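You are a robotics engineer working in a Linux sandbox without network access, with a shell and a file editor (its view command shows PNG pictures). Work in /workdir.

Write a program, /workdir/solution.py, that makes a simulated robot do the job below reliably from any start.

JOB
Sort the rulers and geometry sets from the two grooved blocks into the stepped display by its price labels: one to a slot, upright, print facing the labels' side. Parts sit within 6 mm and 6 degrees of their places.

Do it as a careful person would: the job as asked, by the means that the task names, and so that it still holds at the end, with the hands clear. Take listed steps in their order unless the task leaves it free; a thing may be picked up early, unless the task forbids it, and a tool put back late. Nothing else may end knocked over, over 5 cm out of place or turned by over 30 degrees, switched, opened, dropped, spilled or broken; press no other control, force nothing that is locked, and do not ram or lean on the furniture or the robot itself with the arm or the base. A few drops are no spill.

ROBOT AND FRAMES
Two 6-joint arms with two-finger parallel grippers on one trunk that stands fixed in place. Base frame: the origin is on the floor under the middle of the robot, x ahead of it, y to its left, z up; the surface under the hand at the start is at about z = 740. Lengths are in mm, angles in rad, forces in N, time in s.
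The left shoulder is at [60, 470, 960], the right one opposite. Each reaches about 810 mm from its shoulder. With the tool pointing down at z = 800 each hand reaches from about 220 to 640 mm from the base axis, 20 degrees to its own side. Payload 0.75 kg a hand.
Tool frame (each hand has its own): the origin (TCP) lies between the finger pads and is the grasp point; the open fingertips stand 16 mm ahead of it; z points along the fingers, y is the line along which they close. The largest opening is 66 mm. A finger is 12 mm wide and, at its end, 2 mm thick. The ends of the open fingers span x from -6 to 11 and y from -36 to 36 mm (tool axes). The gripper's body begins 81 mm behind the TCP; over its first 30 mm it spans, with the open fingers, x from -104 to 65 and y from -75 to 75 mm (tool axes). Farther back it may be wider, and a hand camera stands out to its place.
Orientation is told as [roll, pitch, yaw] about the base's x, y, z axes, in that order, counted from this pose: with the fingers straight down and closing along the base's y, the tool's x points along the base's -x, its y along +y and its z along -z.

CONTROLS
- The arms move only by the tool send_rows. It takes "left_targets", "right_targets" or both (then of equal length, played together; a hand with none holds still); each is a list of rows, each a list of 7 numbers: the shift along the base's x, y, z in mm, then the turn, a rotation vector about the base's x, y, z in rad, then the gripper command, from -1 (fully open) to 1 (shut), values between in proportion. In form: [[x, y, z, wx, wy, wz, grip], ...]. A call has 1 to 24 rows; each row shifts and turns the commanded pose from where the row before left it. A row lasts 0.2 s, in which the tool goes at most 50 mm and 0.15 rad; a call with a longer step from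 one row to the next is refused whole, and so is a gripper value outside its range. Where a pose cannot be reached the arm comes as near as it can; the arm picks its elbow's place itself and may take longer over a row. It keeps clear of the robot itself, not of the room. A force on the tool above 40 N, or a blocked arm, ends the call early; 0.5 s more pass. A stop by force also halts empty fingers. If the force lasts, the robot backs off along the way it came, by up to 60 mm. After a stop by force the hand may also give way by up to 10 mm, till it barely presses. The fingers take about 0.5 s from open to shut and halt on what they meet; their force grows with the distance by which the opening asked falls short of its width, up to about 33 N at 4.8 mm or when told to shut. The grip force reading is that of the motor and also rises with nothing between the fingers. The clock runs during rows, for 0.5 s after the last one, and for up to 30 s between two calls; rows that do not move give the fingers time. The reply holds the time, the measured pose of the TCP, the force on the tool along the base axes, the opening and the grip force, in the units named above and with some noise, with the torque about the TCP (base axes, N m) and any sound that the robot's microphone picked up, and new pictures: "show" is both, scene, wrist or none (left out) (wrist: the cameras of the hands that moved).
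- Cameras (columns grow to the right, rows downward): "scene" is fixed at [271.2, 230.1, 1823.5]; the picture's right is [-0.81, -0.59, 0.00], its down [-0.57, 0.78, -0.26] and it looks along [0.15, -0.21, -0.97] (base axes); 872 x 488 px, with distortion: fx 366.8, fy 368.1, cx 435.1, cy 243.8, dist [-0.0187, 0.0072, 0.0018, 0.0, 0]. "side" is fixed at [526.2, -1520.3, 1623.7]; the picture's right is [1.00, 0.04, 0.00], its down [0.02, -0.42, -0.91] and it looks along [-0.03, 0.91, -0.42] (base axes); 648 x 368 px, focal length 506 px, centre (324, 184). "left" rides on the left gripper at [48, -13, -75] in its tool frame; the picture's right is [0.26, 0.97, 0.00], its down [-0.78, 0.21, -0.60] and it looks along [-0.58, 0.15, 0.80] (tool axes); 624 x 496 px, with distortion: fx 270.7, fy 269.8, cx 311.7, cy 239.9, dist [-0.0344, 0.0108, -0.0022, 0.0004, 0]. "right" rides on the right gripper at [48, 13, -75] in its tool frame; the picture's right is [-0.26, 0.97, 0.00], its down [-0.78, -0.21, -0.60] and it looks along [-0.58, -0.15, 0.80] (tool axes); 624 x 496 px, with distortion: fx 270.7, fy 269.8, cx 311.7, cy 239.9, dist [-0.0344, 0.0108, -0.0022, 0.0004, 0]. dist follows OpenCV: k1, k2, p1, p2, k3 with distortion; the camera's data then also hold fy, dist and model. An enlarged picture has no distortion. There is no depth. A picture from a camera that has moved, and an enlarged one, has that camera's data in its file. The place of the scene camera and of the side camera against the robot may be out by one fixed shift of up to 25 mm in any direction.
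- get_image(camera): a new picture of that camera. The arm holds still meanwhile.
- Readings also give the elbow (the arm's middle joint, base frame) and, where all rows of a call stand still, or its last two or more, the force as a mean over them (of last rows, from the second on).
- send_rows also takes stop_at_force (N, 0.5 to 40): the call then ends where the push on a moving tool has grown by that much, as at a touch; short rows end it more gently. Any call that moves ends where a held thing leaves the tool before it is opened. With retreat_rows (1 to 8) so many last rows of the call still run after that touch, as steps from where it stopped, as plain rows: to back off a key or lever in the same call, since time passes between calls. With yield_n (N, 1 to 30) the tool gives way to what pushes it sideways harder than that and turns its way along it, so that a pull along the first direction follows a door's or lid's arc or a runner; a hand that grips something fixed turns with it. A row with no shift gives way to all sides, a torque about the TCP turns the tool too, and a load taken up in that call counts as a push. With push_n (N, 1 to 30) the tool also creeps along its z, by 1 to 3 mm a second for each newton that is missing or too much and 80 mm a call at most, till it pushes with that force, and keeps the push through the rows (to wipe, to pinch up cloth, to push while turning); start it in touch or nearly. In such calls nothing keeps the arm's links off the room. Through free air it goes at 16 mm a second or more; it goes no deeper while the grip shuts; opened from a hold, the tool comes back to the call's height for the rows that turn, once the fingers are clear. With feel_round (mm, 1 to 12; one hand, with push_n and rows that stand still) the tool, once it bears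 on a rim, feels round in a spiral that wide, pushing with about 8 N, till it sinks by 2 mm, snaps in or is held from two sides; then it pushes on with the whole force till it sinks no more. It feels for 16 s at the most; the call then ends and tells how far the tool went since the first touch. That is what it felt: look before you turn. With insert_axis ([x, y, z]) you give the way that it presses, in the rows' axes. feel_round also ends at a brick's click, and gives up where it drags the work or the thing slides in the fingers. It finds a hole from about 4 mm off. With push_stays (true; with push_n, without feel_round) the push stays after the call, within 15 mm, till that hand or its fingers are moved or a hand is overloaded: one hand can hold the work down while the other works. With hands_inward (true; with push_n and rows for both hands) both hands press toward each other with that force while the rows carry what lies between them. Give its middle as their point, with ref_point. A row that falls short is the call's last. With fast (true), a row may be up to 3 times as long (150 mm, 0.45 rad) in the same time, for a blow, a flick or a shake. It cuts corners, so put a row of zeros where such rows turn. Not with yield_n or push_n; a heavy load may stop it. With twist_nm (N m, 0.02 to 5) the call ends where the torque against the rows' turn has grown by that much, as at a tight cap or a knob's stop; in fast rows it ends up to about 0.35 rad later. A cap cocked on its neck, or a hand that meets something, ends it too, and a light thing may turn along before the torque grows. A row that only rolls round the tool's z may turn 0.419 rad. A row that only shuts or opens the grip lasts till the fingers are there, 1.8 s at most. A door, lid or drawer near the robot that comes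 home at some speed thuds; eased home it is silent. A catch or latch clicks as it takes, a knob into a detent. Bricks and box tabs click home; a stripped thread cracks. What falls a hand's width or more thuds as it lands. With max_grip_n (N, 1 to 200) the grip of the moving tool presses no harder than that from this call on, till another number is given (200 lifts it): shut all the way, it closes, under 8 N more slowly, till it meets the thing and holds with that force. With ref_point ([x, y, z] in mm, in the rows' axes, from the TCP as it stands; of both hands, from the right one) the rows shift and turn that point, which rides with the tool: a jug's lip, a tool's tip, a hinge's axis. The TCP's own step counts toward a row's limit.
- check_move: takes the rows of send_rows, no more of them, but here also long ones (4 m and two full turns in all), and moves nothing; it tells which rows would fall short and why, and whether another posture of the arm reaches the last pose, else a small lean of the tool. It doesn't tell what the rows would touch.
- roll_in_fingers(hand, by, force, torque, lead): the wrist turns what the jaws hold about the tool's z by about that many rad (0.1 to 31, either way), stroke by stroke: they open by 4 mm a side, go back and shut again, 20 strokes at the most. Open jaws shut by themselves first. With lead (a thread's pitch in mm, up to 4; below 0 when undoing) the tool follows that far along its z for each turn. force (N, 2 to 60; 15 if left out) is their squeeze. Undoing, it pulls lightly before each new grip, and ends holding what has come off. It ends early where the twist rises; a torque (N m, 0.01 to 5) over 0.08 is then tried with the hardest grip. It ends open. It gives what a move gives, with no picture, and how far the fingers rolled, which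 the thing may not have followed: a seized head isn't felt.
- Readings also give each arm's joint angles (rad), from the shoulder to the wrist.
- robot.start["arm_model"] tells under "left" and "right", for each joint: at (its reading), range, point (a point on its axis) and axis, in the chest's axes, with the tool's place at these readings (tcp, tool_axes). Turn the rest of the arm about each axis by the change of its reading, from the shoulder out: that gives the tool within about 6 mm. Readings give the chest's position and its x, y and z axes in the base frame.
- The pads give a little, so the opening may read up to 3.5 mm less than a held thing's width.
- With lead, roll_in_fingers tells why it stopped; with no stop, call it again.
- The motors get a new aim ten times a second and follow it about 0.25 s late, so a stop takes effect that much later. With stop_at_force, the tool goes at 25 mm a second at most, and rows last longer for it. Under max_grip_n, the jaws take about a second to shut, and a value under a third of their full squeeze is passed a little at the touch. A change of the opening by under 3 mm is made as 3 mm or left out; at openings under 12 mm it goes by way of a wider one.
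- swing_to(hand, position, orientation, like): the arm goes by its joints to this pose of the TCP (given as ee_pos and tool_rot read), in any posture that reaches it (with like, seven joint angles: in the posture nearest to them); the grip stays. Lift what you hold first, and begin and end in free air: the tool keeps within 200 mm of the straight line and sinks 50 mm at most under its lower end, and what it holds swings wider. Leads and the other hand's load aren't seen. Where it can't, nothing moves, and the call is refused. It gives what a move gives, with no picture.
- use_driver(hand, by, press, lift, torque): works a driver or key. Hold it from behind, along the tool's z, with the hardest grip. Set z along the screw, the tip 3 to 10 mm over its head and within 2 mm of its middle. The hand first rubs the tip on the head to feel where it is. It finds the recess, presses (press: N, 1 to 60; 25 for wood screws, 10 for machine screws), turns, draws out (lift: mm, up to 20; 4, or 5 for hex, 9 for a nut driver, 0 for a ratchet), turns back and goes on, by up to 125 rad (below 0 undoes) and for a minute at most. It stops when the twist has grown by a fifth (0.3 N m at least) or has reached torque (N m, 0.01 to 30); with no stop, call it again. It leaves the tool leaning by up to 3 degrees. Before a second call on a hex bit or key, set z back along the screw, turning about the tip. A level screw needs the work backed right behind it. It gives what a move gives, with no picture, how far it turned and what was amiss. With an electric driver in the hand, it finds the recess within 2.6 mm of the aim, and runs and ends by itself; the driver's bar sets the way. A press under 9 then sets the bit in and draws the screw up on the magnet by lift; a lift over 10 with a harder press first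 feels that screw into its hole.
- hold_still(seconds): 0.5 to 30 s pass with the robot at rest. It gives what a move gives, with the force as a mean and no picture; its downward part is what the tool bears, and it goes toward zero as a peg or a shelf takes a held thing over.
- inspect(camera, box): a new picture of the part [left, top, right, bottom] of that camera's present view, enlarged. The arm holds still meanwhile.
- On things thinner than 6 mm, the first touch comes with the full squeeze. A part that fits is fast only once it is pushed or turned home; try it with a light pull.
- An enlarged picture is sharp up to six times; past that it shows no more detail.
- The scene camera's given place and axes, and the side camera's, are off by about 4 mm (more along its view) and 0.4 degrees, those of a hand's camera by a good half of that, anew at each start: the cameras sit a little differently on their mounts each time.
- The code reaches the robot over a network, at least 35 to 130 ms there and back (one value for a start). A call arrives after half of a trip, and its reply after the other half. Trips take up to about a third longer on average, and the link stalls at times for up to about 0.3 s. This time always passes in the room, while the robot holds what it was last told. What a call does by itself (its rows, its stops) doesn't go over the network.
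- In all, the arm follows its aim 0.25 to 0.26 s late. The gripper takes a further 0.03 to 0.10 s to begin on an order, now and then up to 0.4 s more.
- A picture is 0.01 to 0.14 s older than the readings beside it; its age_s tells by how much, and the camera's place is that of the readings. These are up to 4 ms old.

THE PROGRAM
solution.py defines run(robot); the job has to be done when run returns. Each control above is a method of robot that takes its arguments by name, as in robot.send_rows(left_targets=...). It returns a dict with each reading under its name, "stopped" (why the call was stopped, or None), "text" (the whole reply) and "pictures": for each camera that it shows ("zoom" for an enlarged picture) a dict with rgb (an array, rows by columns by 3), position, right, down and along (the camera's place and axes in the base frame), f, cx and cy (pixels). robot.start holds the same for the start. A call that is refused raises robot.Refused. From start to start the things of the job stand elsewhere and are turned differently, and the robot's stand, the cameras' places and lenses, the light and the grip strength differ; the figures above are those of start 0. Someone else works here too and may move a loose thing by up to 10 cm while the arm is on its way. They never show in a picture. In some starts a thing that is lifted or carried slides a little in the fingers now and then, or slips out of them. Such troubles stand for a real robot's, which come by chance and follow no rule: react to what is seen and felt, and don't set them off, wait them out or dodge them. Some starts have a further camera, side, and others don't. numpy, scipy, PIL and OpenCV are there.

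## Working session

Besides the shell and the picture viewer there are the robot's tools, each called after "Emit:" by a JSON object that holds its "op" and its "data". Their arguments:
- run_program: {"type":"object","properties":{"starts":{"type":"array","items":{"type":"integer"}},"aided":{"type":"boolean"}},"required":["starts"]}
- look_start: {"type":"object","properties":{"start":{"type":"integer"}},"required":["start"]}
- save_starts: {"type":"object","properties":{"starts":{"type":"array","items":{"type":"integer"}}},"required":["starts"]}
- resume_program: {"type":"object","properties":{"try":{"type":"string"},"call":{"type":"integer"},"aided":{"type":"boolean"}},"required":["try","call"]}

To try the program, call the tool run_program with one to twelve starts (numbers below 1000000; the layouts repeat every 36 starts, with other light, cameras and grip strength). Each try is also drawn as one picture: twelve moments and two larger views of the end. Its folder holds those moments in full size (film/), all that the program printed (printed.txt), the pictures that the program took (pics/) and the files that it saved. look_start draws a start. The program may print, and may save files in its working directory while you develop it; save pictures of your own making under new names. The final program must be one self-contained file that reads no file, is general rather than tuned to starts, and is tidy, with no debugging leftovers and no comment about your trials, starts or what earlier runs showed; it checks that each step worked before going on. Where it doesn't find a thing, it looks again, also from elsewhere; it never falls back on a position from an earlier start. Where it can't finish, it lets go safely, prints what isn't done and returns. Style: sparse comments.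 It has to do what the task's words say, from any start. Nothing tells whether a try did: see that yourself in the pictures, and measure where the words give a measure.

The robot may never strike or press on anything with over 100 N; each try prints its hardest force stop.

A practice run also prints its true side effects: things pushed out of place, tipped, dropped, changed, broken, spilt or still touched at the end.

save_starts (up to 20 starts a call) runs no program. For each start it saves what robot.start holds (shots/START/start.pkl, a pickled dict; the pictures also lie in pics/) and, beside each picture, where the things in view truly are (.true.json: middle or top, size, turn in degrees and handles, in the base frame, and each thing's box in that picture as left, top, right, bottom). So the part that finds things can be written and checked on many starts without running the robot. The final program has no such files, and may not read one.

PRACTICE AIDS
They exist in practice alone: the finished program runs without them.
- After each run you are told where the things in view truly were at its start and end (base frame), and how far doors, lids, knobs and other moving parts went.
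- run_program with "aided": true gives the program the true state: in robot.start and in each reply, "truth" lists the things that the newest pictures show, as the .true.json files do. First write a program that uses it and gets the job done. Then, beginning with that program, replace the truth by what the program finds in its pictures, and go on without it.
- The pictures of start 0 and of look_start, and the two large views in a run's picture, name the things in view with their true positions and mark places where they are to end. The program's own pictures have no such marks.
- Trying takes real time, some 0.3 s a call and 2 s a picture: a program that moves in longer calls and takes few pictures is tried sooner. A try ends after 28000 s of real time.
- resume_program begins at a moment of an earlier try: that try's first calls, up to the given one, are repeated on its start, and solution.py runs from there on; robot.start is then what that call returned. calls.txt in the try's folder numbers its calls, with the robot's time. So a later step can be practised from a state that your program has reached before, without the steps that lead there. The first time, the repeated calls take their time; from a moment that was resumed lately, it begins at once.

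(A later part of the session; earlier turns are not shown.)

```bash
cd /workdir/dev; sed -n 22,75p p2_vision.py; cat p3_print.py
```

```text
        return self.T[:3, 3]

    def project(self, points, T=None):
        T = self.T if T is None else T
        c = (np.asarray(points, float) - T[:3, 3]) @ T[:3, :3]
        p = np.clip(c[..., :2] / np.maximum(c[..., 2:], 1.0), -3, 3)
        if self.dist is not None:
            k1, k2, p1, p2, _ = self.dist
            x, y = p[..., 0], p[..., 1]
            r = x * x + y * y
            p = p * (1 + k1 * r + k2 * r * r)[..., None] + np.stack(
                [2 * p1 * x * y + p2 * (r + 2 * x * x), p1 * (r + 2 * y * y) + 2 * p2 * x * y], -1)
        return p * self.f + self.centre

    def scale(self, points):
        """Pixels to the millimetre at these points."""
        return self.f[0] / np.maximum((points - self.eye) @ self.T[:3, 2], 20)

    def inside(self, pixels, rim=3):
        return ((pixels >= rim) & (pixels <= self.size - 1 - rim)).all(-1)

    def sees(self, points, boxes=()):
        seen = self.inside(self.project(points)) & ~hidden_by_boxes(self.eye, points, boxes)
        return seen if self.balls is None else seen & ~hidden_by_balls(self.eye, points, *self.balls)

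    def flat(self, image, T, xs, ys):
        """The plane z = 0 of the frame T as a picture, and where it was in view."""
        x, y = np.meshgrid(xs, ys)
        pixels = self.project(apply(T, np.dstack([x, y, 0 * x])))
        return sample(image, pixels), self.inside(pixels, 0)


def sample(image, pixels):
    p = pixels.astype(np.float32).reshape(-1, pixels.shape[-2], 2)
    out = [cv2.remap(image, p[k:k + 30000], None, cv2.INTER_LINEAR, borderMode=cv2.BORDER_REPLICATE)
           for k in range(0, len(p), 30000)]
    return np.concatenate(out).reshape(pixels.shape[:-1] + image.shape[2:])


def blur(image, sigma):
    return cv2.GaussianBlur(image, (0, 0), sigma)


def hidden_by_boxes(eye, points, boxes):
    hidden = np.zeros(len(points), bool)
    for T, half in boxes:
        into = inverse(T)
        a = apply(into, eye)
        d = apply(into, points) - a + 1e-9
        t0, t1 = (-half - a) / d, (half - a) / d
        enter, leave = np.minimum(t0, t1).max(1), np.maximum(t0, t1).min(1)
        hidden |= (enter < leave) & (leave > 0) & (enter < 1 - 3 / np.linalg.norm(d, axis=1))
    return hidden

# ---------------------------------------------------------------- the print on the items

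CLEAR, PALE, WHITE, INK = (140, 145, 150), (151, 151, 151), (215, 215, 215), (85, 88, 95)
GREEN, DARK_GREEN, PURPLE = (70, 160, 150), (50, 115, 110), (135, 85, 155)
VIOLET, BRIGHT_VIOLET, BLUE, DARK_BLUE = (138, 135, 180), (135, 128, 215), (175, 188, 220), (115, 135, 200)
RIM = 4


class Sketch:
    """A drawing of an item, in millimetres of its own frame."""
    FINE = 6

    def __init__(self, kind):
        self.width, _, self.height = SIZES[kind]
        self.rgb = np.full(((self.height + 2 * RIM) * self.FINE, (self.width + 2 * RIM) * self.FINE, 3), CLEAR, np.uint8)

    def at(self, points):
        return np.round((np.array(points) * [1, -1] + [self.width / 2 + RIM, self.height + RIM])
                        * self.FINE - 0.5).astype(np.int32)

    def patch(self, colour, *points):
        cv2.fillPoly(self.rgb, [self.at(points)], colour)

    def bar(self, colour, x0, x1, z0, z1):
        self.patch(colour, (x0, z0), (x1, z0), (x1, z1), (x0, z1))

    def disc(self, colour, x, z, radius):
        cv2.circle(self.rgb, tuple(self.at((x, z)).tolist()), int(radius * self.FINE), colour, -1)

    def outline(self, colour, *points):
        cv2.polylines(self.rgb, [self.at(points)], True, colour, 4)

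    def text(self, colour, words, x, z, across, tall, turns=0, bold=4):
        ink = cv2.putText(np.zeros((60, 30 * len(words)), np.uint8), words, (5, 40), 0, 1, 255, bold)
        left, top, w, h = cv2.boundingRect(ink)
        ink = np.rot90(ink[top:top + h, left:left + w], turns)
        (u0, v0), (u1, v1) = self.at([(x - across / 2, z + tall / 2), (x + across / 2, z - tall / 2)])
        self.rgb[v0:v1, u0:u1][cv2.resize(ink, (u1 - u0, v1 - v0)) > 127] = colour

    def scale(self, zero, length, unit):
        for k in range(10 * length + 1):
            reach = 8 if k % 10 == 0 else 6 if k % 5 == 0 else 4
            self.bar(INK, 15 - reach, 15, zero - k * unit - 0.1, zero - k * unit + 0.1)
        for k in range(length + 1):
            self.text(INK, str(k), 3.6, zero - 10 * k * unit, *((5, 3.6) if k < 10 else (4, 5.6)), turns=-1)


def sketch_ruler(kind, length, band):
    s = Sketch(kind)
    edge, top = s.width / 2 - 1.5, s.height - 1.2
    s.scale(10 * length + 5.8, length, 0.995)
    s.bar(WHITE, -edge, edge, top - 23.5, top)
    s.disc(CLEAR, 0, top - 9, 2.8)
    for x in np.linspace(-edge, edge, 7)[:-1]:
        s.patch(GREEN, (x, top - 23.5), (x + edge / 3, top - 23.5), (x + edge / 6, top - 16.5))
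    s.bar(WHITE, -16.4, 16.4, band, band + 50)
    s.bar(PURPLE, -16.4, 16.4, band, band + 10)
    s.disc(GREEN, 0, band + 34.7, 12)
    s.text(WHITE, str(length), 0, band + 37, 13.5, 9)
    s.text(WHITE, 'cm', 0, band + 28.7, 7.5, 3.2)
    s.text(INK, 'clear ruler', 0, band + 17, 25.5, 3.8, bold=2)
    s.text(WHITE, 'Padvarn', 0, band + 5, 21, 3.6, bold=2)
    s.text(INK, f'{length} cm  PS', -7, 2.8 * length + 8.8, 0.22 * length, 1.5 * length, turns=-1)
    for z in np.arange(0.5 * length + 5.5, 1.9 * length + 5.5, 0.9):
        s.bar(INK, -11, -2.5, z, z + 0.25)
    return s


def sketch_violet():
    s = Sketch('violet ruler')
    s.bar(BRIGHT_VIOLET, -16, 16, 1, 157)
    s.bar(VIOLET, -14.5, 14.5, 2, 156)
    s.scale(152.5, 15, 0.985)
    for k, colour in enumerate([(175, 90, 140), (100, 105, 200), (185, 180, 220)] * 3):
        s.disc(colour, -9.3, 143.3 - 16.35 * k, 2.2)
    return s


def sketch_set_back():
    s = Sketch('geometry set')
    s.bar(PALE, -45, 45, 2, 210)
    s.bar(DARK_GREEN, -45, -37.5, 2, 210)
    for place in ((-23.5, 22.5, 158, 178), (-20.5, 20.5, 179.5, 183), (-31.5, 35, 29.3, 34.7)):
        s.bar((105, 105, 105), *place)
    for k, right in enumerate((37, 37, 29, 25, 36, 25, 37, 37, 23, 32)):
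        s.bar((132, 132, 132), -32.5, right, 121.5 - 7.3 * k, 123.9 - 7.3 * k)
    return s


def sketch_set():
    s = Sketch('geometry set')
    s.bar(WHITE, -45, 45, 2, 210)
    s.bar(GREEN, 29.5, 45, 2, 210)
    s.text(WHITE, 'GEOMETRY SET', 37, 107, 10, 114, turns=-1)
    s.patch(PURPLE, (-45, 5), (-45, 33), (-14, 5))
    s.text(WHITE, '4', -37, 14, 9, 12)
    s.text(PURPLE, 'Kavrenik', -7, 197, 51, 9, bold=2)
    s.bar(CLEAR, -40, -33, 33, 55)
    arc = np.c_[np.cos(np.linspace(-1.57, 1.57, 15)), np.sin(np.linspace(-1.57, 1.57, 15))]
    tools = [[(-34, 168), (29, 167), (-36, 60)], [(29, 152), (28, 53), (-21, 102)], (-15, 71) + 47.5 * arc]
    holes = [[(-23, 147), (4, 147), (-23, 101)], [(19, 122), (19, 82), (-1, 102)], (0, 72) + 23.5 * arc]
    for colour, shapes in ((BLUE, tools), (WHITE, holes)):
        for shape in shapes:
            s.patch(colour, *shape)
    for shape in tools + holes:
        s.outline(DARK_BLUE, *shape)
    return s


# Each kind as it looks from the front and from behind; the rulers' print shows through.
SKETCHES = {'long ruler': [sketch_ruler('long ruler', 20, 107.6)] * 2,
            'short ruler': [sketch_ruler('short ruler', 15, 86.0)] * 2,
            'violet ruler': [sketch_violet()] * 2, 'geometry set': [sketch_set(), sketch_set_back()]}
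FACE = pose(R=about(0, np.pi / 2))


def traits(rgb, fine):
    """Fine and coarse shading and two hues of a flat picture with `fine` pixels to the millimetre, each evened out."""
    red, green, blue = np.moveaxis(np.log(rgb.astype(np.float32) + 12), -1, 0)
    grey = (red + green + blue) / 3
    out = []
    for layer, sharp, wide, faint in ((grey, 0.45, 1.5, 0.015), (grey, 1.2, 4, 0.03),
                                      (green - (red + blue) / 2, 0.9, 4, 0.02), (blue - (red + green) / 2, 0.9, 4, 0.025)):
        band = blur(layer, sharp * fine) - blur(layer, wide * fine)
        out.append(band / np.sqrt(blur(band ** 2, 1.5 * wide * fine) + faint ** 2))
    return np.dstack(out)


@functools.lru_cache
def pattern(kind, behind, fine):
    rgb = SKETCHES[kind][int(behind)].rgb
    return traits(cv2.resize(rgb, None, fx=fine / Sketch.FINE, fy=fine / Sketch.FINE, interpolation=cv2.INTER_AREA), fine)


def flat_traits(view, T, left, right, low, high, fine):
    """The traits of a part of the plane of an item at T, top row first."""
    xs, zs = np.arange(left + 0.5 / fine, right, 1 / fine), np.arange(high - 0.5 / fine, low, -1 / fine)
    sharp = view.scale(apply(T, [0, 0, (low + high) / 2])) / fine
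    rgb, seen = view.flat(blur(view.rgb, 0.4 * sharp) if sharp > 1.3 else view.rgb, T @ FACE, xs, zs)
    return traits(rgb, fine) * seen[..., None]


def turned_over(T):
    return T @ pose(R=about(2, np.pi))


def fit_print(view, kind, T, pivot, boxes=(), reach=16, swing=0.28, fine=2):
    """Seeks an item in its own plane, shifted and turned about a point of it; gives its pose and how well it fits."""
    width, _, height = SIZES[kind]
    model = pattern(kind, (view.eye - T[:3, 3]) @ T[:3, 1] > 0, fine)
    half, side = width // 2 + RIM + reach, int(swing * height) + 2
    bounds = -half - side, half + side, -RIM - reach - side, height + RIM + reach + side
    x, z = np.meshgrid(np.arange(bounds[0] + 2, bounds[1], 4), np.arange(bounds[3] - 2, bounds[2], -4))
    seen = view.sees(apply(T, np.c_[x.ravel(), np.zeros(x.size), z.ravel()]), boxes).reshape(x.shape)
    image = flat_traits(view, T, *bounds, fine)
    seen = cv2.resize(seen.astype(np.float32), image.shape[1::-1])[..., None]
    rim = (side + reach) * fine
    energy = ((0.85 * seen[rim:-rim, rim:-rim] + 0.15) * model ** 2).sum()
    image *= seen
    centre = (np.array([half + side + pivot[0], bounds[3] - pivot[2]]) * fine - 0.5).tolist()
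    size = 2 * half * fine, (height + 2 * (RIM + reach)) * fine
    nearness = 1 - 0.005 * np.hypot(*np.meshgrid(*[np.linspace(-reach, reach, 2 * reach * fine + 1)] * 2))

    def scores(angle):
        M = cv2.getRotationMatrix2D(centre, np.degrees(angle), 1) - [[0, 0, side * fine], [0, 0, side * fine]]
        liking = nearness - 0.04 * min(1, (angle / 0.02) ** 2) - 0.4 * abs(angle)
        return cv2.matchTemplate(cv2.warpAffine(image, M, size), model, cv2.TM_CCORR) * liking / energy

    angles = np.arange(-swing, swing + 1e-6, 0.014)
    best = angles[np.argmax([scores(a).max() for a in angles])]
    angles = best + np.linspace(-0.01, 0.01, 9)
    maps = np.array([scores(a) for a in angles])
    k, v, u = np.unravel_index(maps.argmax(), maps.shape)
    move = pose(pivot, about(1, angles[k])) @ pose(np.array([u / fine - reach, 0, reach - v / fine]) - pivot)
    return T @ move, float(maps.max())


def most_lean(kind):
    return (2 * GROOVE_HALF[1] - (4.5 if kind == 'geometry set' else 3.0)) / GROOVE_DEPTH


def in_groove(kind, groove, lean, x=0.0):
    """The pose, in a block's frame, of an item that leans to one side of a groove (1 or -1) or stands straight (0)."""
    angle = lean * most_lean(kind)
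    return pose([x, GROOVE_Y[groove] - angle * GROOVE_DEPTH / 2, BLOCK_TOP - GROOVE_DEPTH], about(0, -angle))


def groove_scores(view, block, kind, groove, lean, fine=1.5):
    """How well an item fits along a groove, facing one way and the other (2 x places), and the places."""
    width, _, height = SIZES[kind]
    T, low = block @ in_groove(kind, groove, lean), GROOVE_DEPTH + 2
    half = int(GROOVE_HALF[0]) + 1 + RIM
    image = flat_traits(view, T, -half, half, low, height + RIM, fine)
    behind = (view.eye - T[:3, 3]) @ T[:3, 1] > 0
    models = pattern(kind, behind, fine)[:len(image)], pattern(kind, not behind, fine)[:len(image), ::-1]
    scores = np.array([cv2.matchTemplate(image[:len(m)], np.ascontiguousarray(m), cv2.TM_CCORR)[0] / (m ** 2).sum() for m in models])
    return scores, np.arange(scores.shape[1]) / fine - half + width / 2 + RIM




class Survey:
    """Adds up what pictures show of the items in a block."""

    def __init__(self):
        self.sums, self.places, self.sights = {}, {}, []

    def add(self, view, block):
        self.sights.append(unit(view.eye - apply(block, 135 * UP)))
        for key in itertools.product(SIZES, range(len(GROOVE_Y)), (-1, 0, 1)):
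            scores, self.places[key[0]] = groove_scores(view, block, *key)
            self.sums[key] = self.sums.get(key, 0) + scores * (1 if key[2] else 0.8)

    def findings(self):
        """Score, kind and pose in the block of what may stand in it, the best first."""
        scores, found = {key: total / len(self.sights) for key, total in self.sums.items()}, []
        while True:
            kind, groove, lean = key = max(scores, key=lambda key: scores[key].max())
            face, k = np.unravel_index(scores[key].argmax(), scores[key].shape)
            if scores[key][face, k] < 0.03:
                return found
            T = in_groove(kind, groove, lean, self.places[kind][k])
            found.append((scores[key][face, k], kind, turned_over(T) if face else T))
            for (other, g, _), score in scores.items():
                if g == groove:
                    score[:, np.abs(self.places[other] - T[0, 3]) < (SIZES[kind][0] + SIZES[other][0]) / 2 - 3] = 0
```

```bash
cd /workdir/dev; cat p4_motion.py p5_world.py
```

```text
# ---------------------------------------------------------------- calibration

# Joint offsets, sag, the shoulder's place and the camera's mount.
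ARM_SPREAD = np.r_[0.025, 0.012, 0.012, 0.05, 0.035, 0.05, [0.004] * 4, [1.5] * 3, [2.5] * 3, [0.005] * 3]
BLOCKS = ('left block', 'right block')
THINGS = ('display', *BLOCKS)


def gravity_levers(q):
    fore, roll, bend = q[..., 1] + q[..., 2], q[..., 3], q[..., 4]
    return np.stack([0.6 * (np.sin(q[..., 1] + 0.2) + np.sin(fore)), np.sin(fore),
                     -np.sin(fore) * np.sin(bend) * np.sin(roll),
                     np.sin(fore) * np.cos(bend) * np.cos(roll) + np.cos(fore) * np.sin(bend)], -1)


class Calibration:
    """A Kalman filter over the errors of the arms and cameras, and the places of the things."""

    def __init__(self):
        self.reset()

    def reset(self):
        spreads = {'left': ARM_SPREAD, 'right': ARM_SPREAD, 'scene': [15] * 3 + [0.01] * 3,
                   **{name: [100, 100, 1] for name in THINGS}}
        ends = np.cumsum([len(s) for s in spreads.values()])
        self.part = {name: np.arange(end - len(s), end) for (name, s), end in zip(spreads.items(), ends)}
        self.P = np.diag(np.concatenate(list(spreads.values())) ** 2)
        self.x = np.zeros(len(self.P))

    def offsets(self, hand, q, x=None):
        p = (self.x if x is None else x)[..., self.part[hand]]
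        sag = p[..., 6:10] * gravity_levers(q)
        return p[..., :6] + np.pad(sag, [(0, 0)] * (sag.ndim - 1) + [(1, 1)])

    def tool(self, hand, q, x=None):
        x = self.x if x is None else x
        return shifted(forward(hand, q + self.offsets(hand, q, x)), x[..., self.part[hand][10:13]])

    def readings_for(self, hand, T):
        q = posture(hand, shifted(T, -self.x[self.part[hand][10:13]]))[0]
        return q - self.offsets(hand, q)

    def camera(self, name, given, x=None):
        p = (self.x if x is None else x)[..., self.part[name][-6:]]
        if name in HANDS:
            given = self.tool(name, posture(name, given @ inverse(CAMERA_MOUNT[name]))[0], x) @ CAMERA_MOUNT[name]
        return given @ pose(p[..., :3], turn(p[..., 3:]))

    def thing(self, name, x=None):
        p = (self.x if x is None else x)[..., self.part[name]]
        return pose(p * [1, 1, 0] + TABLE * UP, about(2, p[..., 2]))

    def put(self, name, T, spread):
        k = self.part[name]
        self.x[k] = *T[:2, 3], yaw_of(T)
        self.P[k], self.P[:, k] = 0, 0
        self.loosen(name, spread)

    def loosen(self, name, spread):
        k = self.part[name]
        self.P[k, k] += np.array([spread, spread, spread / 150]) ** 2

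    def misfit(self, name, given, thing, seen, x):
        """How the camera's expected pose against a thing differs from the seen one, and the slopes of that."""
        steps = 1e-3 * np.sqrt(np.diag(self.P))
        xs = x + np.vstack([0 * steps, np.diag(steps)])
        E = inverse(seen) @ inverse(self.thing(thing, xs)) @ self.camera(name, given, xs)
        e = np.c_[E[:, :3, 3], turn_vector(E[:, :3, :3])]
        return e[0], (e[1:] - e[0]).T / steps

    def doubt(self, name, given, thing):
        """How far, in millimetres, the thing may lie from where this camera expects it."""
        seen = inverse(self.thing(thing)) @ self.camera(name, given)
        _, J = self.misfit(name, given, thing, seen, self.x)
        J = J[:3] + np.cross(J[3:].T, inverse(seen)[:3, 3]).T
        return np.sqrt(np.linalg.eigvalsh(J @ self.P @ J.T)[-1])

    def update(self, name, given, thing, seen, covariance):
        """Takes in a camera pose seen against a thing, unless it is too unlikely."""
        noise = 16 * covariance + np.diag([0.5] * 3 + [0.0014] * 3) ** 2
        x = self.x
        for _ in range(3):
            e, J = self.misfit(name, given, thing, seen, x)
            e = e + J @ (self.x - x)
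            S = J @ self.P @ J.T + noise
            K = np.linalg.solve(S, J @ self.P).T
            x = self.x - K @ e
        log('surprise', round(e @ np.linalg.solve(S, e)))
        if e @ np.linalg.solve(S, e) > 28:
            return False
        self.x, self.P = x, self.P - K @ S @ K.T
        return True


# ---------------------------------------------------------------- moving an arm

# A joint starts to move only when its command leads it by this much.
DEAD_BAND = np.array([3.5, 24, 7.5, 3.5, 4.5, 3]) / 1000
SHOULDER_STIFFNESS = 120.0
WIDEST = 66.0
# The opening shows any item but the violet ruler.
THINNEST = 0.8
TOOL_POINTS = ((0, 0, 10), (0, 0, -90), (40, 0, 10))


class Trouble(Exception):
    """A step did not work."""


class Moved(Trouble):
    """A thing is not where it was."""

    def __init__(self, thing):
        super().__init__(f'the {thing} is not where it was')
        self.thing = thing


class Blocked(Trouble):
    """There is no free way."""


class Missed(Trouble):
    """The fingers shut on nothing."""


class Dropped(Trouble):
    """The item is no longer in the hand."""


class Arm:
    def __init__(self, robot, hand, calibration):
        self.robot, self.hand, self.calibration = robot, hand, calibration
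        self.slack, self.grip, self.stops, self.partner = np.zeros(6), -1.0, 0, None
        self.read(robot.start)

    @property
    def T(self):
        return self.calibration.tool(self.hand, self.q)

    @property
    def posture(self):
        return self.q + self.calibration.offsets(self.hand, self.q)

    def read(self, reply):
        rot = Rotation.from_euler('xyz', reply[self.hand + '_tool_rot']).as_matrix()
        q = posture(self.hand, pose(reply[self.hand + '_ee_pos'], rot @ TOOL_DOWN))[0]
        joints = np.delete(reply[self.hand + '_joint angles'], 2)
        self.q = q if np.abs(q - joints).max() < 0.03 else joints
        self.opening = reply[self.hand + '_opening']
        self.force = np.array(reply[self.hand + '_force'])

    def rest(self, reply):
        """An arm at rest creeps toward its command."""
        command = self.q + self.slack
        self.read(reply)
        self.slack = np.clip(command - self.q, -DEAD_BAND, DEAD_BAND)

    def felt_slack(self):
        lever = (links(self.hand, self.q)[1] - shoulder(self.hand)) / 1000
        torque = np.cross(lever, self.force) @ about(2, -SIDE[self.hand] * self.q[0])[:, 1]
        return (0.8 - torque) / SHOULDER_STIFFNESS

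    def send(self, rows):
        """Tells whether the rows ran to their end; the joints' friction alone can stop a stretched arm."""
        reply = self.robot.send_rows(**{self.hand + '_targets': rows})
        self.read(reply)
        self.partner.rest(reply)
        stop = reply['stopped']
        self.stops = self.stops + 1 if stop else 0
        if stop:
            log('STOPPED', stop, self.force, self.opening)
            self.slack = np.zeros(6)
            if 'force' not in stop and 'block' not in stop:
                raise Dropped(f'what the {self.hand} hand held has left it')
            if self.stops > 3:
                raise Trouble(f'the {self.hand} arm is held up')
        log('SHORT', [v for k, v in reply.items() if 'out of reach' in k]) if 'out of reach' in ' '.join(reply) else 0
        return not stop and not any('out of reach' in name for name in reply)

    def rows_for(self, step, least=1):
        n = least + int(max(np.linalg.norm(step[:3]) / 49, np.linalg.norm(step[3:]) / 0.147))
        return [[*(step / n).tolist(), self.grip]] * n

    def drive(self, postures):
        """Goes through these joint readings, leading each joint across its dead band."""
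        q, slack, rows, due = self.q, self.slack, [], []
        last = forward(self.hand, q + slack)
        for target in postures:
            lead = np.clip(slack + 15 * (target - q), -0.8 * DEAD_BAND, 0.8 * DEAD_BAND)
            slack = np.where(target > q, np.maximum(slack, lead), np.minimum(slack, lead))
            q, T = target, forward(self.hand, target + slack)
            new = self.rows_for(step_between(last, T))
            rows += new
            due += list(between(last, T, np.arange(1, len(new) + 1) / len(new)))
            last = T
        near = np.abs(np.array(postures) - self.q).max() < 0.12
        for k in range(0, len(rows), 24):
            if not self.send(rows[k:k + 24]) or gap(forward(self.hand, self.q), due[k:k + 24][-1])[0] > 45:
                log('BROKE OFF', gap(forward(self.hand, self.q), due[k:k + 24][-1]))
                return False
        log('drive', self.hand, len(rows), forward(self.hand, self.q)[:3, 3] - forward(self.hand, q)[:3, 3], ((self.q - q) * 1e3).round(), round(slack[1] * 1e3), round(self.felt_slack() * 1e3))
        self.slack = np.clip(slack + (q - self.q if near else 0.25 * slack), -DEAD_BAND, DEAD_BAND)
        self.slack[1] = (self.slack[1] + np.clip(self.felt_slack(), -DEAD_BAND[1], DEAD_BAND[1])) / 2
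        return True

    def follow(self, path):
        """Runs along dense postures, slowly at both ends."""
        path = path - self.calibration.offsets(self.hand, path)
        T = forward(self.hand, path)
        turns = np.linalg.norm(turn_vector(T[1:, :3, :3] @ np.swapaxes(T[:-1, :3, :3], 1, 2)), axis=1)
        effort = np.maximum.reduce([np.linalg.norm(np.diff(T[:, :3, 3], axis=0), axis=1) / 40, turns / 0.13,
                                    np.abs(np.diff(path, axis=0)).max(1) / 0.16])
        done = np.cumsum(effort)
        time = np.r_[0, np.cumsum(effort / np.clip(0.3 + 0.35 * np.minimum(done, done[-1] - done), 0, 1))]
        ticks = np.linspace(0, time[-1], int(time[-1]) + 2)[1:]
        return self.drive(np.stack([np.interp(ticks, time, joint) for joint in path.T], 1))

    def step_to(self, goal, rows=2):
        way = between(self.T, goal, np.arange(1, rows + 1) / rows)
        self.drive(self.calibration.readings_for(self.hand, way))

    def shift(self, step):
        """Shifts and turns the commanded pose by itself, wherever the tool is."""
        return self.send(self.rows_for(np.asarray(step, float), 2))

    def haul(self, goal):
        """Moves against a load: the command leads the tool as far as that takes, and is eased at the end."""
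        start, lead = self.T, step_between(forward(self.hand, self.q), forward(self.hand, self.q + self.slack))
        way = step_between(start, goal)[:3]
        for _ in range(30):
            before = self.T
            done = step_between(start, before)[:3] @ way / (way @ way)
            log('haul', round(done, 2), lead * [1, 1, 1, 1e3, 1e3, 1e3], self.force)
            if done > 1 - 2 / np.linalg.norm(way) or np.linalg.norm(lead[:3]) > 55:
                break
            step = step_between(before, between(start, goal, [min(done + 6 / np.linalg.norm(way), 1.02)])[0])
            step[2] *= 0.3
            whole = self.shift(step)
            lead = (lead + step - step_between(before, self.T)) * whole
        self.shift(-lead)
        self.slack = np.zeros(6)

    def miss(self, goal, points=TOOL_POINTS):
        return np.linalg.norm(apply(self.T, points) - apply(goal, points), axis=1).max()

    def glide(self, goal, step=15.0, within=1.5, points=TOOL_POINTS):
        """Goes straight, in short calls that each begin where the tool really is."""
        start = self.T
        n = int(self.miss(goal, points) / step) + 1
        for T in between(start, goal, np.arange(1, n + 1) / n):
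            self.step_to(T)
        for _ in range(4):
            if self.miss(goal, points) > within:
                self.step_to(goal, 1)

    def open_to(self, width):
        self.grip = 1 - 2 * width / WIDEST
        for _ in range(4):
            if self.send([[0, 0, 0, 0, 0, 0, self.grip]] * 2):
                return


# ---------------------------------------------------------------- the room

PARKED = {hand: pose([120, 230 * s, 1100], about(2, -0.9 * s) @ TOOL_DOWN) for hand, s in SIDE.items()}


def room_boxes(left):
    """The table, the robot's stand with the arms' bases, and bounds that keep the hands near the things."""
    here = np.eye(4)
    return [box(here, [720, 0, TABLE - 200], [500, 1500, 200]), box(here, [-10, 0, 640], [195, 620, 200]),
            box(here, [-200, 0, 1300], [45, 45, 600]), box(here, [0, left + 200, 1200], [1500, 200, 600]),
            box(here, [600, -1000, 800], [500, 280, 200]), box(here, [500, 0, 1700], [900, 1500, 200]),
            box(here, [1100, 0, 1200], [200, 1500, 600]),
            *(box(here, shoulder(hand) - [25, 0, 55], [115, 90, 60]) for hand in HANDS)]


def sign_box(sign, display):
    """The sign, or all the room where it may stand if it was not seen."""
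    half = SIGN_HALF + 8
    if sign is None:
        sign, half = on_table(max(footprint('display', display)[:, 0].max() + 15, 620), display[1, 3], 0), half + 100
    return box(sign @ pose(R=about(1, SIGN_LEAN)), [94, 0, 150], [100, half, 150])


def looking(hand, eyes, target, rolls, lift=0.34):
    """Tool poses whose camera shows the target from these places, above the fingers."""
    sight = unit(target - eyes)
    across = unit(np.cross(sight, UP + 1e-6))
    R = np.stack([across, np.cross(sight, across), sight], -1) @ about(2, rolls) @ about(0, -np.asarray(lift))
    return pose(eyes, R) @ inverse(CAMERA_MOUNT[hand])


def seat(slot):
    return pose(slot_mouth(slot) - SLOT_DEPTH * UP)


def standing_box(kind, T, in_display):
    return item_box(kind, T, 4.0 if in_display else 1.0)


class Item:
    def __init__(self, kind, holder, local):
        self.kind, self.holder, self.local = kind, holder, local
        self.home, self.slot = (holder, local), None
        # How much better the print has fitted the way round that it is taken to be than the other way.
        self.trust = 0.02


class World:
    """The robot and what it knows of the things around it."""

    def __init__(self, robot):
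        self.robot, self.calibration = robot, Calibration()
        self.arms = {hand: Arm(robot, hand, self.calibration) for hand in HANDS}
        for hand, arm in self.arms.items():
            arm.partner = self.arms[OTHER[hand]]
        self.items, self.column_kinds = [], list(SIZES)
        self.sign, self.left_wall = None, 600.0
        # Whether it has to be found out anew what stands in the blocks.
        self.stale = True
        self.rng = np.random.default_rng(0)

    def frame(self, name):
        return self.arms[name].T if name in HANDS else self.calibration.thing(name)

    def pose(self, item):
        return self.frame(item.holder) @ item.local

    def hand_to(self, item, holder):
        item.local, item.holder = inverse(self.frame(holder)) @ self.pose(item), holder

    def held(self, *hands):
        return next((item for item in self.items if item.holder in hands), None)

    def empty_slots(self):
        return [slot for slot in SLOTS if all(item.slot != slot for item in self.items)]

    def missing_kinds(self):
        """One entry for each slot that no known item is there for."""
        kinds = [self.column_kinds[column] for column, _ in SLOTS]
        for item in self.items:
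            kinds.remove(item.kind)
        return kinds

    def room(self):
        return room_boxes(self.left_wall) + [self.sign]

    def solids(self):
        return [solid for name in THINGS for solid in solid_boxes(shape_of(name), self.frame(name))]

    def fixed_boxes(self):
        return self.room() + self.solids()

    def bound(self, name):
        """A box round a thing with all that may stand in it."""
        half = [DISPLAY_HALF[0], DISPLAY_HALF[1] + 10, 150] if name == 'display' else [*np.add(BLOCK_HALF, [0, 5]), 125]
        return box(self.frame(name), half[2] * UP, half)

    def rough_boxes(self):
        return self.room() + [self.bound(name) for name in THINGS]

    def item_boxes(self, without=None):
        return [standing_box(item.kind, self.pose(item), item.holder == 'display')
                for item in self.items if item.holder in THINGS and item is not without]

    def boxes(self, without=None):
        if self.sign is None:
            return room_boxes(self.left_wall) + [box(np.eye(4), [620, 0, TABLE], [390, 700, 250]),
                                                 box(np.eye(4), [820, 0, TABLE], [200, 500, 290])]
        return self.fixed_boxes() + self.item_boxes(without) + [self.bound(name) for name in BLOCKS if self.stale]

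    def screens(self, wanted=lambda item: True):
        """The items, as boxes that hide what lies behind them."""
        return [item_box(item.kind, self.pose(item), 1.0) for item in self.items if wanted(item)]

    def carried(self, hand, bare=False):
        item, balls = self.held(hand), hand_balls(hand, max(self.arms[hand].opening, 3))
        return balls if item is None or bare else np.vstack([balls, item_balls(item.kind, item.local)])

    def body(self, hand, T=None, bare=False):
        """An arm's balls, as it stands or with its tool at T."""
        q = self.arms[hand].posture if T is None else posture(hand, T)[0]
        centres, radii = arm_balls(hand, q, self.carried(hand, bare))
        return centres[0], radii

    def space(self, hand, coming=()):
        """The room for an arm, also beside the coming tool poses of the other one."""
        bodies = [self.body(OTHER[hand], T) for T in (None, *coming)]
        return Space(hand, self.carried(hand), self.boxes(), tuple(np.concatenate(part) for part in zip(*bodies)))

    def way(self, hand, T):
        q, ok = posture(hand, T)
        return route(self.space(hand), self.arms[hand].posture, q, self.rng) if ok else None

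    def try_go(self, hand, T):
        for _ in range(4):
            if self.arms[hand].miss(T) < 6:
                return True
            path = self.way(hand, T)
            if path is None:
                break
            if self.arms[hand].follow(path):
                return True
        return False

    def park(self, hand):
        if not self.try_go(hand, PARKED[hand]):
            raise Blocked(f'the {hand} arm has no free way back')

    def withdraw(self, hand):
        """Leaves a place where the things are no longer known: straight up as far as need be, then home."""
        arm = self.arms[hand]
        low = (apply(arm.T, self.carried(hand)[:, :3])[:, 2]).min()
        q, ok = posture(hand, shifted(arm.T, np.arange(0, max(TABLE + 310 - low, 0), 8)[:, None] * UP))
        if ok.any():
            ok &= Space(hand, self.carried(hand), self.room(), self.body(OTHER[hand])).clearance(q) > 10
        if np.cumprod(ok).sum() > 2:
            arm.follow(q[:np.cumprod(ok).sum()])
        self.try_go(hand, PARKED[hand])

    def go(self, hand, T, then=()):
        """Moves a hand to T; the other one makes room if it is in the way, now or of the poses that follow."""
        q = posture(hand, np.array([T, *then]))[0]
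        crowded = ball_gaps(*arm_balls(hand, q, self.carried(hand)), *self.body(OTHER[hand])).min() < 30
        if not crowded and self.try_go(hand, T):
            return
        self.try_go(OTHER[hand], PARKED[OTHER[hand]])
        if not self.try_go(hand, T):
            raise Blocked(f'the {hand} arm has no free way')
```

```bash
cd /workdir/dev; cat p6_plan.py
```

```text
# ---------------------------------------------------------------- grasps and the order of work

PAD = np.array([1.5, 0.0, 10.0])
PICK_OPENING, RELEASE_OPENING, PASS_OPENING = 22.0, 14.0, 34.0
BACK_OFF, LIFT, HOVER = 42.0, 62.0, 18.0
LEAST_CLEARANCE = 4.5
PASS_COST, SCREEN_COST = 3.0, 1.0


def grasp_poses(kind):
    """Tool poses in an item's frame: the fingers on its faces, the hand slanted in its plane."""
    width, _, height = SIZES[kind]
    spots = [(slant, height - 18) for slant in range(-90, 91, 15)]
    spots += [(slant, height - drop) for slant in (-90, -75, 75, 90) for drop in (55, 95)]
    spots += [(slant, 22) for slant in (-135, -90, 90, 135, 180)]
    grasps = []
    for (slant, z), flip in itertools.product(spots, (0, np.pi)):
        R = about(1, np.radians(slant)) @ about(2, flip) @ TOOL_DOWN
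        grasps.append(pose([(17 - width / 2) * R[0, 2], 0, z] - R @ PAD, R))
    return np.array(grasps)


GRASPS = {kind: grasp_poses(kind) for kind in SIZES}
HOLDS = [(hand, g) for hand in HANDS for g in range(len(GRASPS['long ruler']))]


def station_poses(count=500):
    """Poses of an item's middle where it may pass from hand to hand."""
    rng = np.random.default_rng(0)
    R = turn(rng.normal(size=(count, 3)) * [0.9, 0.9, 0]) @ about(2, rng.uniform(0, 2 * np.pi, count))
    return pose(rng.uniform([170, -160, 1010], [430, 160, 1250], (count, 3)), R)


STATIONS = {kind: station_poses() @ pose([0, 0, -size[2] / 2]) for kind, size in SIZES.items()}


def backed(T, distance=BACK_OFF):
    return T @ pose([0, 0, -distance])


def upright(T):
    return pose(T[:3, 3], about(2, yaw_of(T)))


def easing(hand, tool, hinge, most):
    """A small turn about a hinge's x axis that brings the wrist nearer where it would be too far."""
    wrist = backed(tool, HAND_LENGTH)[..., :3, 3]
    gain = (np.cross(hinge[..., :3, 0], wrist - hinge[..., :3, 3]) * unit(wrist - shoulder(hand))).sum(-1)
    angle = np.maximum(stretch(hand, tool) - 582, 0) * gain / (gain ** 2 + 60 ** 2)
    return hinge @ pose(R=about(0, -np.clip(angle, -most, most))) @ inverse(hinge)


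def taking(hand, T, grasps):
    """Tool poses that take an item which stands in a groove at T."""
    at = T @ grasps
    return easing(hand, backed(at), at @ pose(PAD), 0.2) @ at


def drawing(hand, kind, T, grasps):
    """Tool poses from which it is drawn straight up, within its play in the groove."""
    at, hinge = upright(T) @ grasps, upright(T) @ pose(GROOVE_DEPTH / 2 * UP)
    return easing(hand, shifted(at, LIFT * UP), hinge, 0.8 * most_lean(kind)) @ at


def strain(q):
    return (np.maximum(0, 1 - np.minimum(q - LOW, HIGH - q) / ROOM) ** 2).sum(-1)


def tightness(clearance):
    return np.where(clearance < LEAST_CLEARANCE, np.inf, 4 * np.maximum(0, 1 - clearance / 18) ** 2)


def sweep(hand, phases, boxes):
    """Strain, and clearance from each box, of moves given as (tool poses, balls) for each of their phases."""
    qs, oks = zip(*[posture(hand, T) for T, _ in phases])
    ok = np.all(oks, 0) & (np.abs(np.diff(qs, axis=0)).max((0, 2), initial=0) < 0.5)
    cost, clear = np.full(len(ok), np.inf), np.full((len(ok), len(boxes)), 99.0)
    if ok.any():
        cost[ok] = np.max([strain(q[ok]) for q in qs], 0)
        for q, (_, balls) in zip(qs, phases):
            centres, radii = arm_balls(hand, q[ok], balls)
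            clear[ok] = np.minimum(clear[ok], box_gaps(centres[:, :-3], radii[:-3], boxes))
    return cost, clear


def site_options(kind, grasps, T, boxes, picking=False):
    """For each hand and grasp: strain and clearances of taking an item that stands at T, or of leaving it there."""
    results = []
    for hand in HANDS:
        at, straight = (taking(hand, T, grasps), drawing(hand, kind, T, grasps)) if picking else [T @ grasps] * 2
        fingers = hand_balls(hand, PICK_OPENING if picking else RELEASE_OPENING)
        near = [(backed(at, d), fingers) for d in (BACK_OFF, BACK_OFF / 2, 0)]
        lift = [(shifted(straight, z * UP), hand_balls(hand, 3)) for z in (5, LIFT / 2, LIFT)]
        results.append(sweep(hand, near + lift, boxes))
    return tuple(np.concatenate(part) for part in zip(*results))


def station_costs(kind, boxes):
    """The cost of each hold at each of the places where an item may pass from hand to hand."""
    balls = item_balls(kind, np.eye(4))
    free = box_gaps(apply(STATIONS[kind], balls[:, :3]), balls[:, 3], boxes).min(1) > 40
    T = (STATIONS[kind][None] @ GRASPS[kind][:, None]).reshape(-1, 4, 4)
    costs = []
    for hand in HANDS:
        cost, clear = sweep(hand, [(backed(T, d), hand_balls(hand, PASS_OPENING)) for d in (BACK_OFF + 15, 0)], boxes)
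        costs.append(np.where(free, (cost + tightness(clear.min(1) - 25)).reshape(-1, len(free)), np.inf))
    return np.vstack(costs)


def pass_costs(kind, stations):
    """The cost of passing an item from each hold to each other one."""
    left, right = (hand_balls(hand, PASS_OPENING) for hand in HANDS)
    G, n = GRASPS[kind], len(GRASPS[kind])
    clear = np.min([ball_gaps(apply(backed(G, a), left[:, :3])[:, None], left[:, 3],
                              apply(backed(G, b), right[:, :3])[None], right[:, 3])
                    for a, b in ((0, 0), (BACK_OFF, 0), (0, BACK_OFF))], 0)
    costs = np.full((2 * n, 2 * n), np.inf)
    costs[:n, n:] = PASS_COST + tightness(clear - 10) + (stations[:n, None] + stations[None, n:]).min(-1)
    costs[n:, :n] = costs[:n, n:].T
    return costs


class Plan:
    """Which item goes to which slot when, and by which holds."""

    def __init__(self, world, earlier=None):
        self.world = world
        self.sites = [item for item in world.items if item.holder != 'display'] + SLOTS
        self.kinds = [world.column_kinds[s[0]] if s in SLOTS else s.kind for s in self.sites]
        self.first_slot = len(self.sites) - len(SLOTS)
        self.homes = [('display', seat(s)) if s in SLOTS else s.home for s in self.sites]
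        poses = [world.frame(thing) @ local for thing, local in self.homes]
        boxes = [standing_box(kind, T, s in SLOTS) for s, kind, T in zip(self.sites, self.kinds, poses)]
        self.strain, self.clear = [], []
        for k, (site, kind, T) in enumerate(zip(self.sites, self.kinds, poses)):
            cost, clear = site_options(kind, GRASPS[kind], T, boxes + world.fixed_boxes(), site not in SLOTS)
            clear[:, k] = 99
            self.strain.append(cost)
            self.clear.append(np.c_[clear[:, :len(boxes)], clear[:, len(boxes):].min(1) - 8])
        self.strain, self.clear = np.array(self.strain), np.array(self.clear)
        far = np.array([np.linalg.norm(T[:2, 3]) for T in poses])
        column = np.array([s[0] if s in SLOTS else np.nan for s in self.sites])
        self.screened_by = (column[:, None] == column) & (far[:, None] > far + 15)
        self.stations = earlier.stations if earlier else {k: station_costs(k, world.rough_boxes()) for k in SIZES}
        self.passes = earlier.passes if earlier else {k: pass_costs(k, self.stations[k]) for k in SIZES}

    def present(self):
        filled = [item.slot for item in self.world.items]
        return np.array([s in filled if s in SLOTS else s.holder in BLOCKS for s in self.sites])

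    def costs(self, present):
        return self.strain + tightness(self.clear[:, :, np.r_[present, True]].min(-1))

    def spread(self, kind, costs):
        """Least costs of reaching each hold with no, one, two and three passes."""
        levels = [costs]
        for _ in range(3):
            levels.append((levels[-1][:, None] + self.passes[kind]).min(0))
        return np.array(levels)

    def chain(self, kind, starts, ends, least_passes=0):
        """The cheapest holds in a row, from costs at the first one and at the last one."""
        levels = self.spread(kind, starts)
        totals = np.where(np.arange(len(levels))[:, None] < least_passes, np.inf, levels + ends)
        n, hold = np.unravel_index(totals.argmin(), totals.shape)
        if np.isinf(totals[n, hold]):
            return None
        holds = [hold]
        for level in levels[:n][::-1]:
            holds.append((level + self.passes[kind][:, holds[-1]]).argmin())
        return holds[::-1]

    def left_out(self, sites, fixed):
        """Which of these sites stay out of reach when they are cleared one after another, but for the fixed ones."""
        standing = np.ones(len(sites), bool)
        while True:
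            clear = self.clear[sites][:, :, np.r_[sites[standing], -1]].min(-1)
            free = np.isfinite(self.strain[sites] + tightness(clear)).any(1) & standing & ~fixed
            if not free.any():
                return sites[standing & ~fixed]
            standing &= ~free

    def things_in_the_way(self):
        """The things with sites that cannot be reached in any order."""
        sites, present = np.arange(len(self.sites)), self.present()
        items, slots = np.split(sites, [self.first_slot])
        items = items[present[items]]
        stuck = np.r_[self.left_out(items, ~present[items]), self.left_out(slots, present[slots])]
        return sorted({self.homes[k][0] for k in stuck})

    def order(self, width=12):
        """Moves (item, slot), as many as can be done, by a beam search; far slots rather come first."""
        first, beam, known = self.first_slot, [(0.0, self.present(), [])], {}
        while True:
            options = {}
            for spent, present, moves in beam:
                costs = self.costs(present)
                reach = {i: self.spread(self.kinds[i], costs[i]).min(0) for i in np.flatnonzero(present[:first])}
                for i, j in itertools.product(reach, first + np.flatnonzero(~present[first:])):
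                    cost = spent + (reach[i] + costs[j]).min() + SCREEN_COST * (self.screened_by[:, j] & ~present).sum()
                    if self.kinds[i] == self.kinds[j] and np.isfinite(cost):
                        after = present.copy()
                        after[[i, j]] = False, True
                        if cost < options.get(after.tobytes(), [np.inf])[0]:
                            options[after.tobytes()] = cost, after, moves + [(self.sites[i], self.sites[j])]
            if not options:
                return beam[0][2]
            beam = sorted(options.values(), key=lambda o: o[0] + self.outlook(o[1], known))[:width]

    def outlook(self, present, known):
        """A guess at what the rest of the work costs."""
        first = self.first_slot
        filled, waiting = present[first:], np.flatnonzero(present[:first])
        if filled.tobytes() not in known:
            costs = self.costs(np.r_[np.zeros(first, bool), filled])
            rest = (50 * len(self.left_out(np.arange(first, len(present)), filled))
                    + np.minimum(costs[first:][~filled].min(1), 50).sum())
            ends = {kind: self.spread(kind, costs[first:][~filled & (np.array(self.kinds[first:]) == kind)]
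                                      .min(0, initial=np.inf)).min(0) for kind in SIZES}
            known[filled.tobytes()] = rest, [min((costs[i] + ends[self.kinds[i]]).min() - ends[self.kinds[i]].min(), 50)
                                             if np.isfinite(ends[self.kinds[i]].min()) else 0 for i in range(first)]
        rest, each = known[filled.tobytes()]
        return rest + sum(each[i] for i in waiting)


# ---------------------------------------------------------------- bringing things within reach

TIP = np.array([2.5, 0.0, 16.0])
STEP_WIDTH, STEP_OPENING, STAND_OFF = 42.0, 58.0, 30.0
MOST_SHIFT, MOST_TURN = 45.0, 0.43
# How far from its middle a thing's weight rests on the table, on average.
BEARING = {'display': 130.0, 'block': 100.0}


@dataclass
class Shove:
    """The display is gripped by its top step and drawn; a block is pushed on a side."""
    thing: str
    point: np.ndarray
    shift: np.ndarray
    after: np.ndarray
    hand: str = None
    tool: np.ndarray = None

    def tool_at(self, fraction, tool, before):
        turned = self.after[:3, :3] @ before[:3, :3].T if self.thing == 'display' else np.eye(3)
        R = turn(fraction * turn_vector(turned)) @ tool[..., :3, :3]
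        return pose(self.point + fraction * self.shift - R @ TIP, R)

    def clear_of(self, tool, distance):
        return backed(tool, distance) if self.thing == 'display' else shifted(tool, -distance * unit(self.shift))


def slid(shape, T, point, shift):
    """Where a thing ends on the table when one point of it is shifted."""
    for k in range(4):
        across = np.cross(UP, point + shift * k / 4 - T[:3, 3]) / BEARING[shape]
        move = np.linalg.solve(np.eye(3) + np.outer(across, across), shift / 4)
        T = pose(T[:3, 3] + move, about(2, across @ move / BEARING[shape]) @ T[:3, :3])
    return T


def handles(thing):
    """Points of a thing by which it can be moved, each with a way to move it."""
    if thing == 'display':
        return [([x, STEP_Y[-1], STEP_Z[-1] - 7], about(2, k * np.pi / 12)[0]) for x in np.linspace(-168, 168, 9) for k in range(24)]
    return [(about(2, k * np.pi / 2) @ [-BLOCK_HALF[k % 2], along, 25], about(2, k * np.pi / 2 + skew)[:, 0])
            for k in range(4) for along in (-80, -60, -30, 0, 30, 60, 80) for skew in (-0.36, -0.18, 0, 0.18, 0.36)]


def awkwardness(grasps, T):
    """How hard it is to reach the sites on a thing at T, given the top grasps of each in its frame."""
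    at = np.array([T @ grasps, shifted(T @ grasps, LIFT * UP)])
    costs = [strain(posture(hand, at)[0] * [1, 1, 1, 1, 1, 0]) + np.maximum(stretch(hand, at) - 590, 0) / 8
             for hand in HANDS]
    return ((np.max(costs, 1) + 2.5 * (1 - grasps[..., 2, 2] ** 2)).min((0, 2)) ** 2).sum()


class Shoves:
    """Finds a small move of the display or of a block that lets more of the work be done."""

    def __init__(self, plan, origins):
        self.plan, self.world, self.origins = plan, plan.world, origins

    def supposing(self, shove):
        world = copy.copy(self.world)
        world.calibration = copy.deepcopy(world.calibration)
        world.calibration.put(shove.thing, shove.after, 1)
        return world

    def candidates(self, thing):
        world, T = self.world, self.world.frame(thing)
        sites = ([(world.column_kinds[s[0]], seat(s)) for s in SLOTS] if thing == 'display'
                 else [(item.kind, item.local) for item in world.items if item.holder == thing])
        if not sites:
            return []
        grasps = np.array([local @ GRASPS[kind][:26:2] for kind, local in sites])
        now, found = awkwardness(grasps, T), []
        for (point, way), distance in itertools.product(handles(thing), (18, 30, 42, 54, 64, 74)):
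            point, shift = apply(T, point), distance * T[:3, :3] @ way
            after = slid(shape_of(thing), T, point, shift)
            moved, turned = gap(after, self.origins[thing])
            if moved + distance / 10 < MOST_SHIFT and turned < MOST_TURN:
                found.append((now - awkwardness(grasps, after) - moved / 100, Shove(thing, point, shift, after)))
        return sorted((f for f in found if f[0] > 0), key=lambda f: -f[0])

    def elbow_room(self, thing, T):
        outline = footprint(shape_of(thing), T) + 20 * UP
        points = np.linspace(outline, np.roll(outline, 1, 0), 12).reshape(1, -1, 3)
        others = self.world.room()[1:] + [self.world.bound(name) for name in THINGS if name != thing]
        return box_gaps(points, np.zeros(48), others).min()

    def fit_hand(self, shove):
        """Chooses the hand and its pose; tells whether there is any."""
        before, rng = self.world.frame(shove.thing), self.world.rng
        if shove.thing == 'display':
            leans = np.array(list(itertools.product((-0.12, 0, 0.12), np.linspace(-1, 1, 11), (0, np.pi))))
            R = before[:3, :3] @ about(0, leans[:, 0]) @ about(1, leans[:, 1]) @ about(2, leans[:, 2]) @ TOOL_DOWN
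            dislike = leans ** 2 @ [25, 0.4, 0]
        else:
            way = unit(shove.shift)
            z = unit(rng.uniform([0.3, -0.7, 0.4], [1.2, 0.7, 1.2], (200, 3)) @ [way, np.cross(UP, way), -UP])
            y = unit(np.cross(z, rng.normal(size=z.shape)))
            R, dislike = np.stack([np.cross(y, z), y, z], -1), 0
        start, best = shove.tool_at(0, pose(R=R), before), 3.0
        for hand in HANDS:
            balls = hand_balls(hand, STEP_OPENING if shove.thing == 'display' else 3)
            rear = balls[balls[:, 2] < -20]
            a, near = sweep(hand, [(shove.clear_of(start, STAND_OFF), balls), (start, rear)], self.world.boxes())
            b, far = sweep(hand, [(shove.tool_at(1, start, before), rear)], self.supposing(shove).boxes())
            costs = dislike + np.maximum(a, b) + tightness(np.minimum(near, far).min(1) - 3)
            if costs.min() < best:
                best, shove.hand, shove.tool = costs.min(), hand, start[costs.argmin()]
        return shove.hand is not None

    def doable(self, thing):
        """Unlike shoves of a thing that a hand can do, with their gains, the best first."""
        room, given = min(self.elbow_room(thing, self.world.frame(thing)), 8) - 1, []
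        for gain, shove in self.candidates(thing):
            like = any(np.dot(gap(shove.after, other.after), [1, 150]) < 8 for other in given)
            if not like and self.elbow_room(thing, shove.after) > room and self.fit_hand(shove):
                given.append(shove)
                yield gain, shove

    def options(self, thing, possible):
        """Shoves of a thing, each with its worth; one that does not suffice may open the way for a second."""
        needed, options = thing in self.plan.things_in_the_way(), []
        for gain, shove in self.doable(thing):
            plan = Plan(self.supposing(shove), self.plan)
            solved = thing not in plan.things_in_the_way()
            if needed and not solved:
                gain += 0.9 * next(Shoves(plan, self.origins).doable(thing), [0])[0]
            worth = len(plan.order(4)) - possible + (solved / 2 + gain / 30 if needed else min(gain / 30, 0.5))
            options.append((worth, shove))
            if len(options) >= (7 if solved else 24):
                break
        return options

    def best(self, possible):
        """The most useful shove, given how many items can be placed without one; None if none helps."""
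        first = self.plan.things_in_the_way()
        for things in (first, [thing for thing in THINGS if thing not in first]):
            options = [option for thing in things for option in self.options(thing, possible)]
            for worth, shove in sorted(options, key=lambda o: -o[0]):
                if worth > 0.6 and self.world.way(shove.hand, shove.clear_of(shove.tool, STAND_OFF)) is not None:
                    return shove
        return None
```

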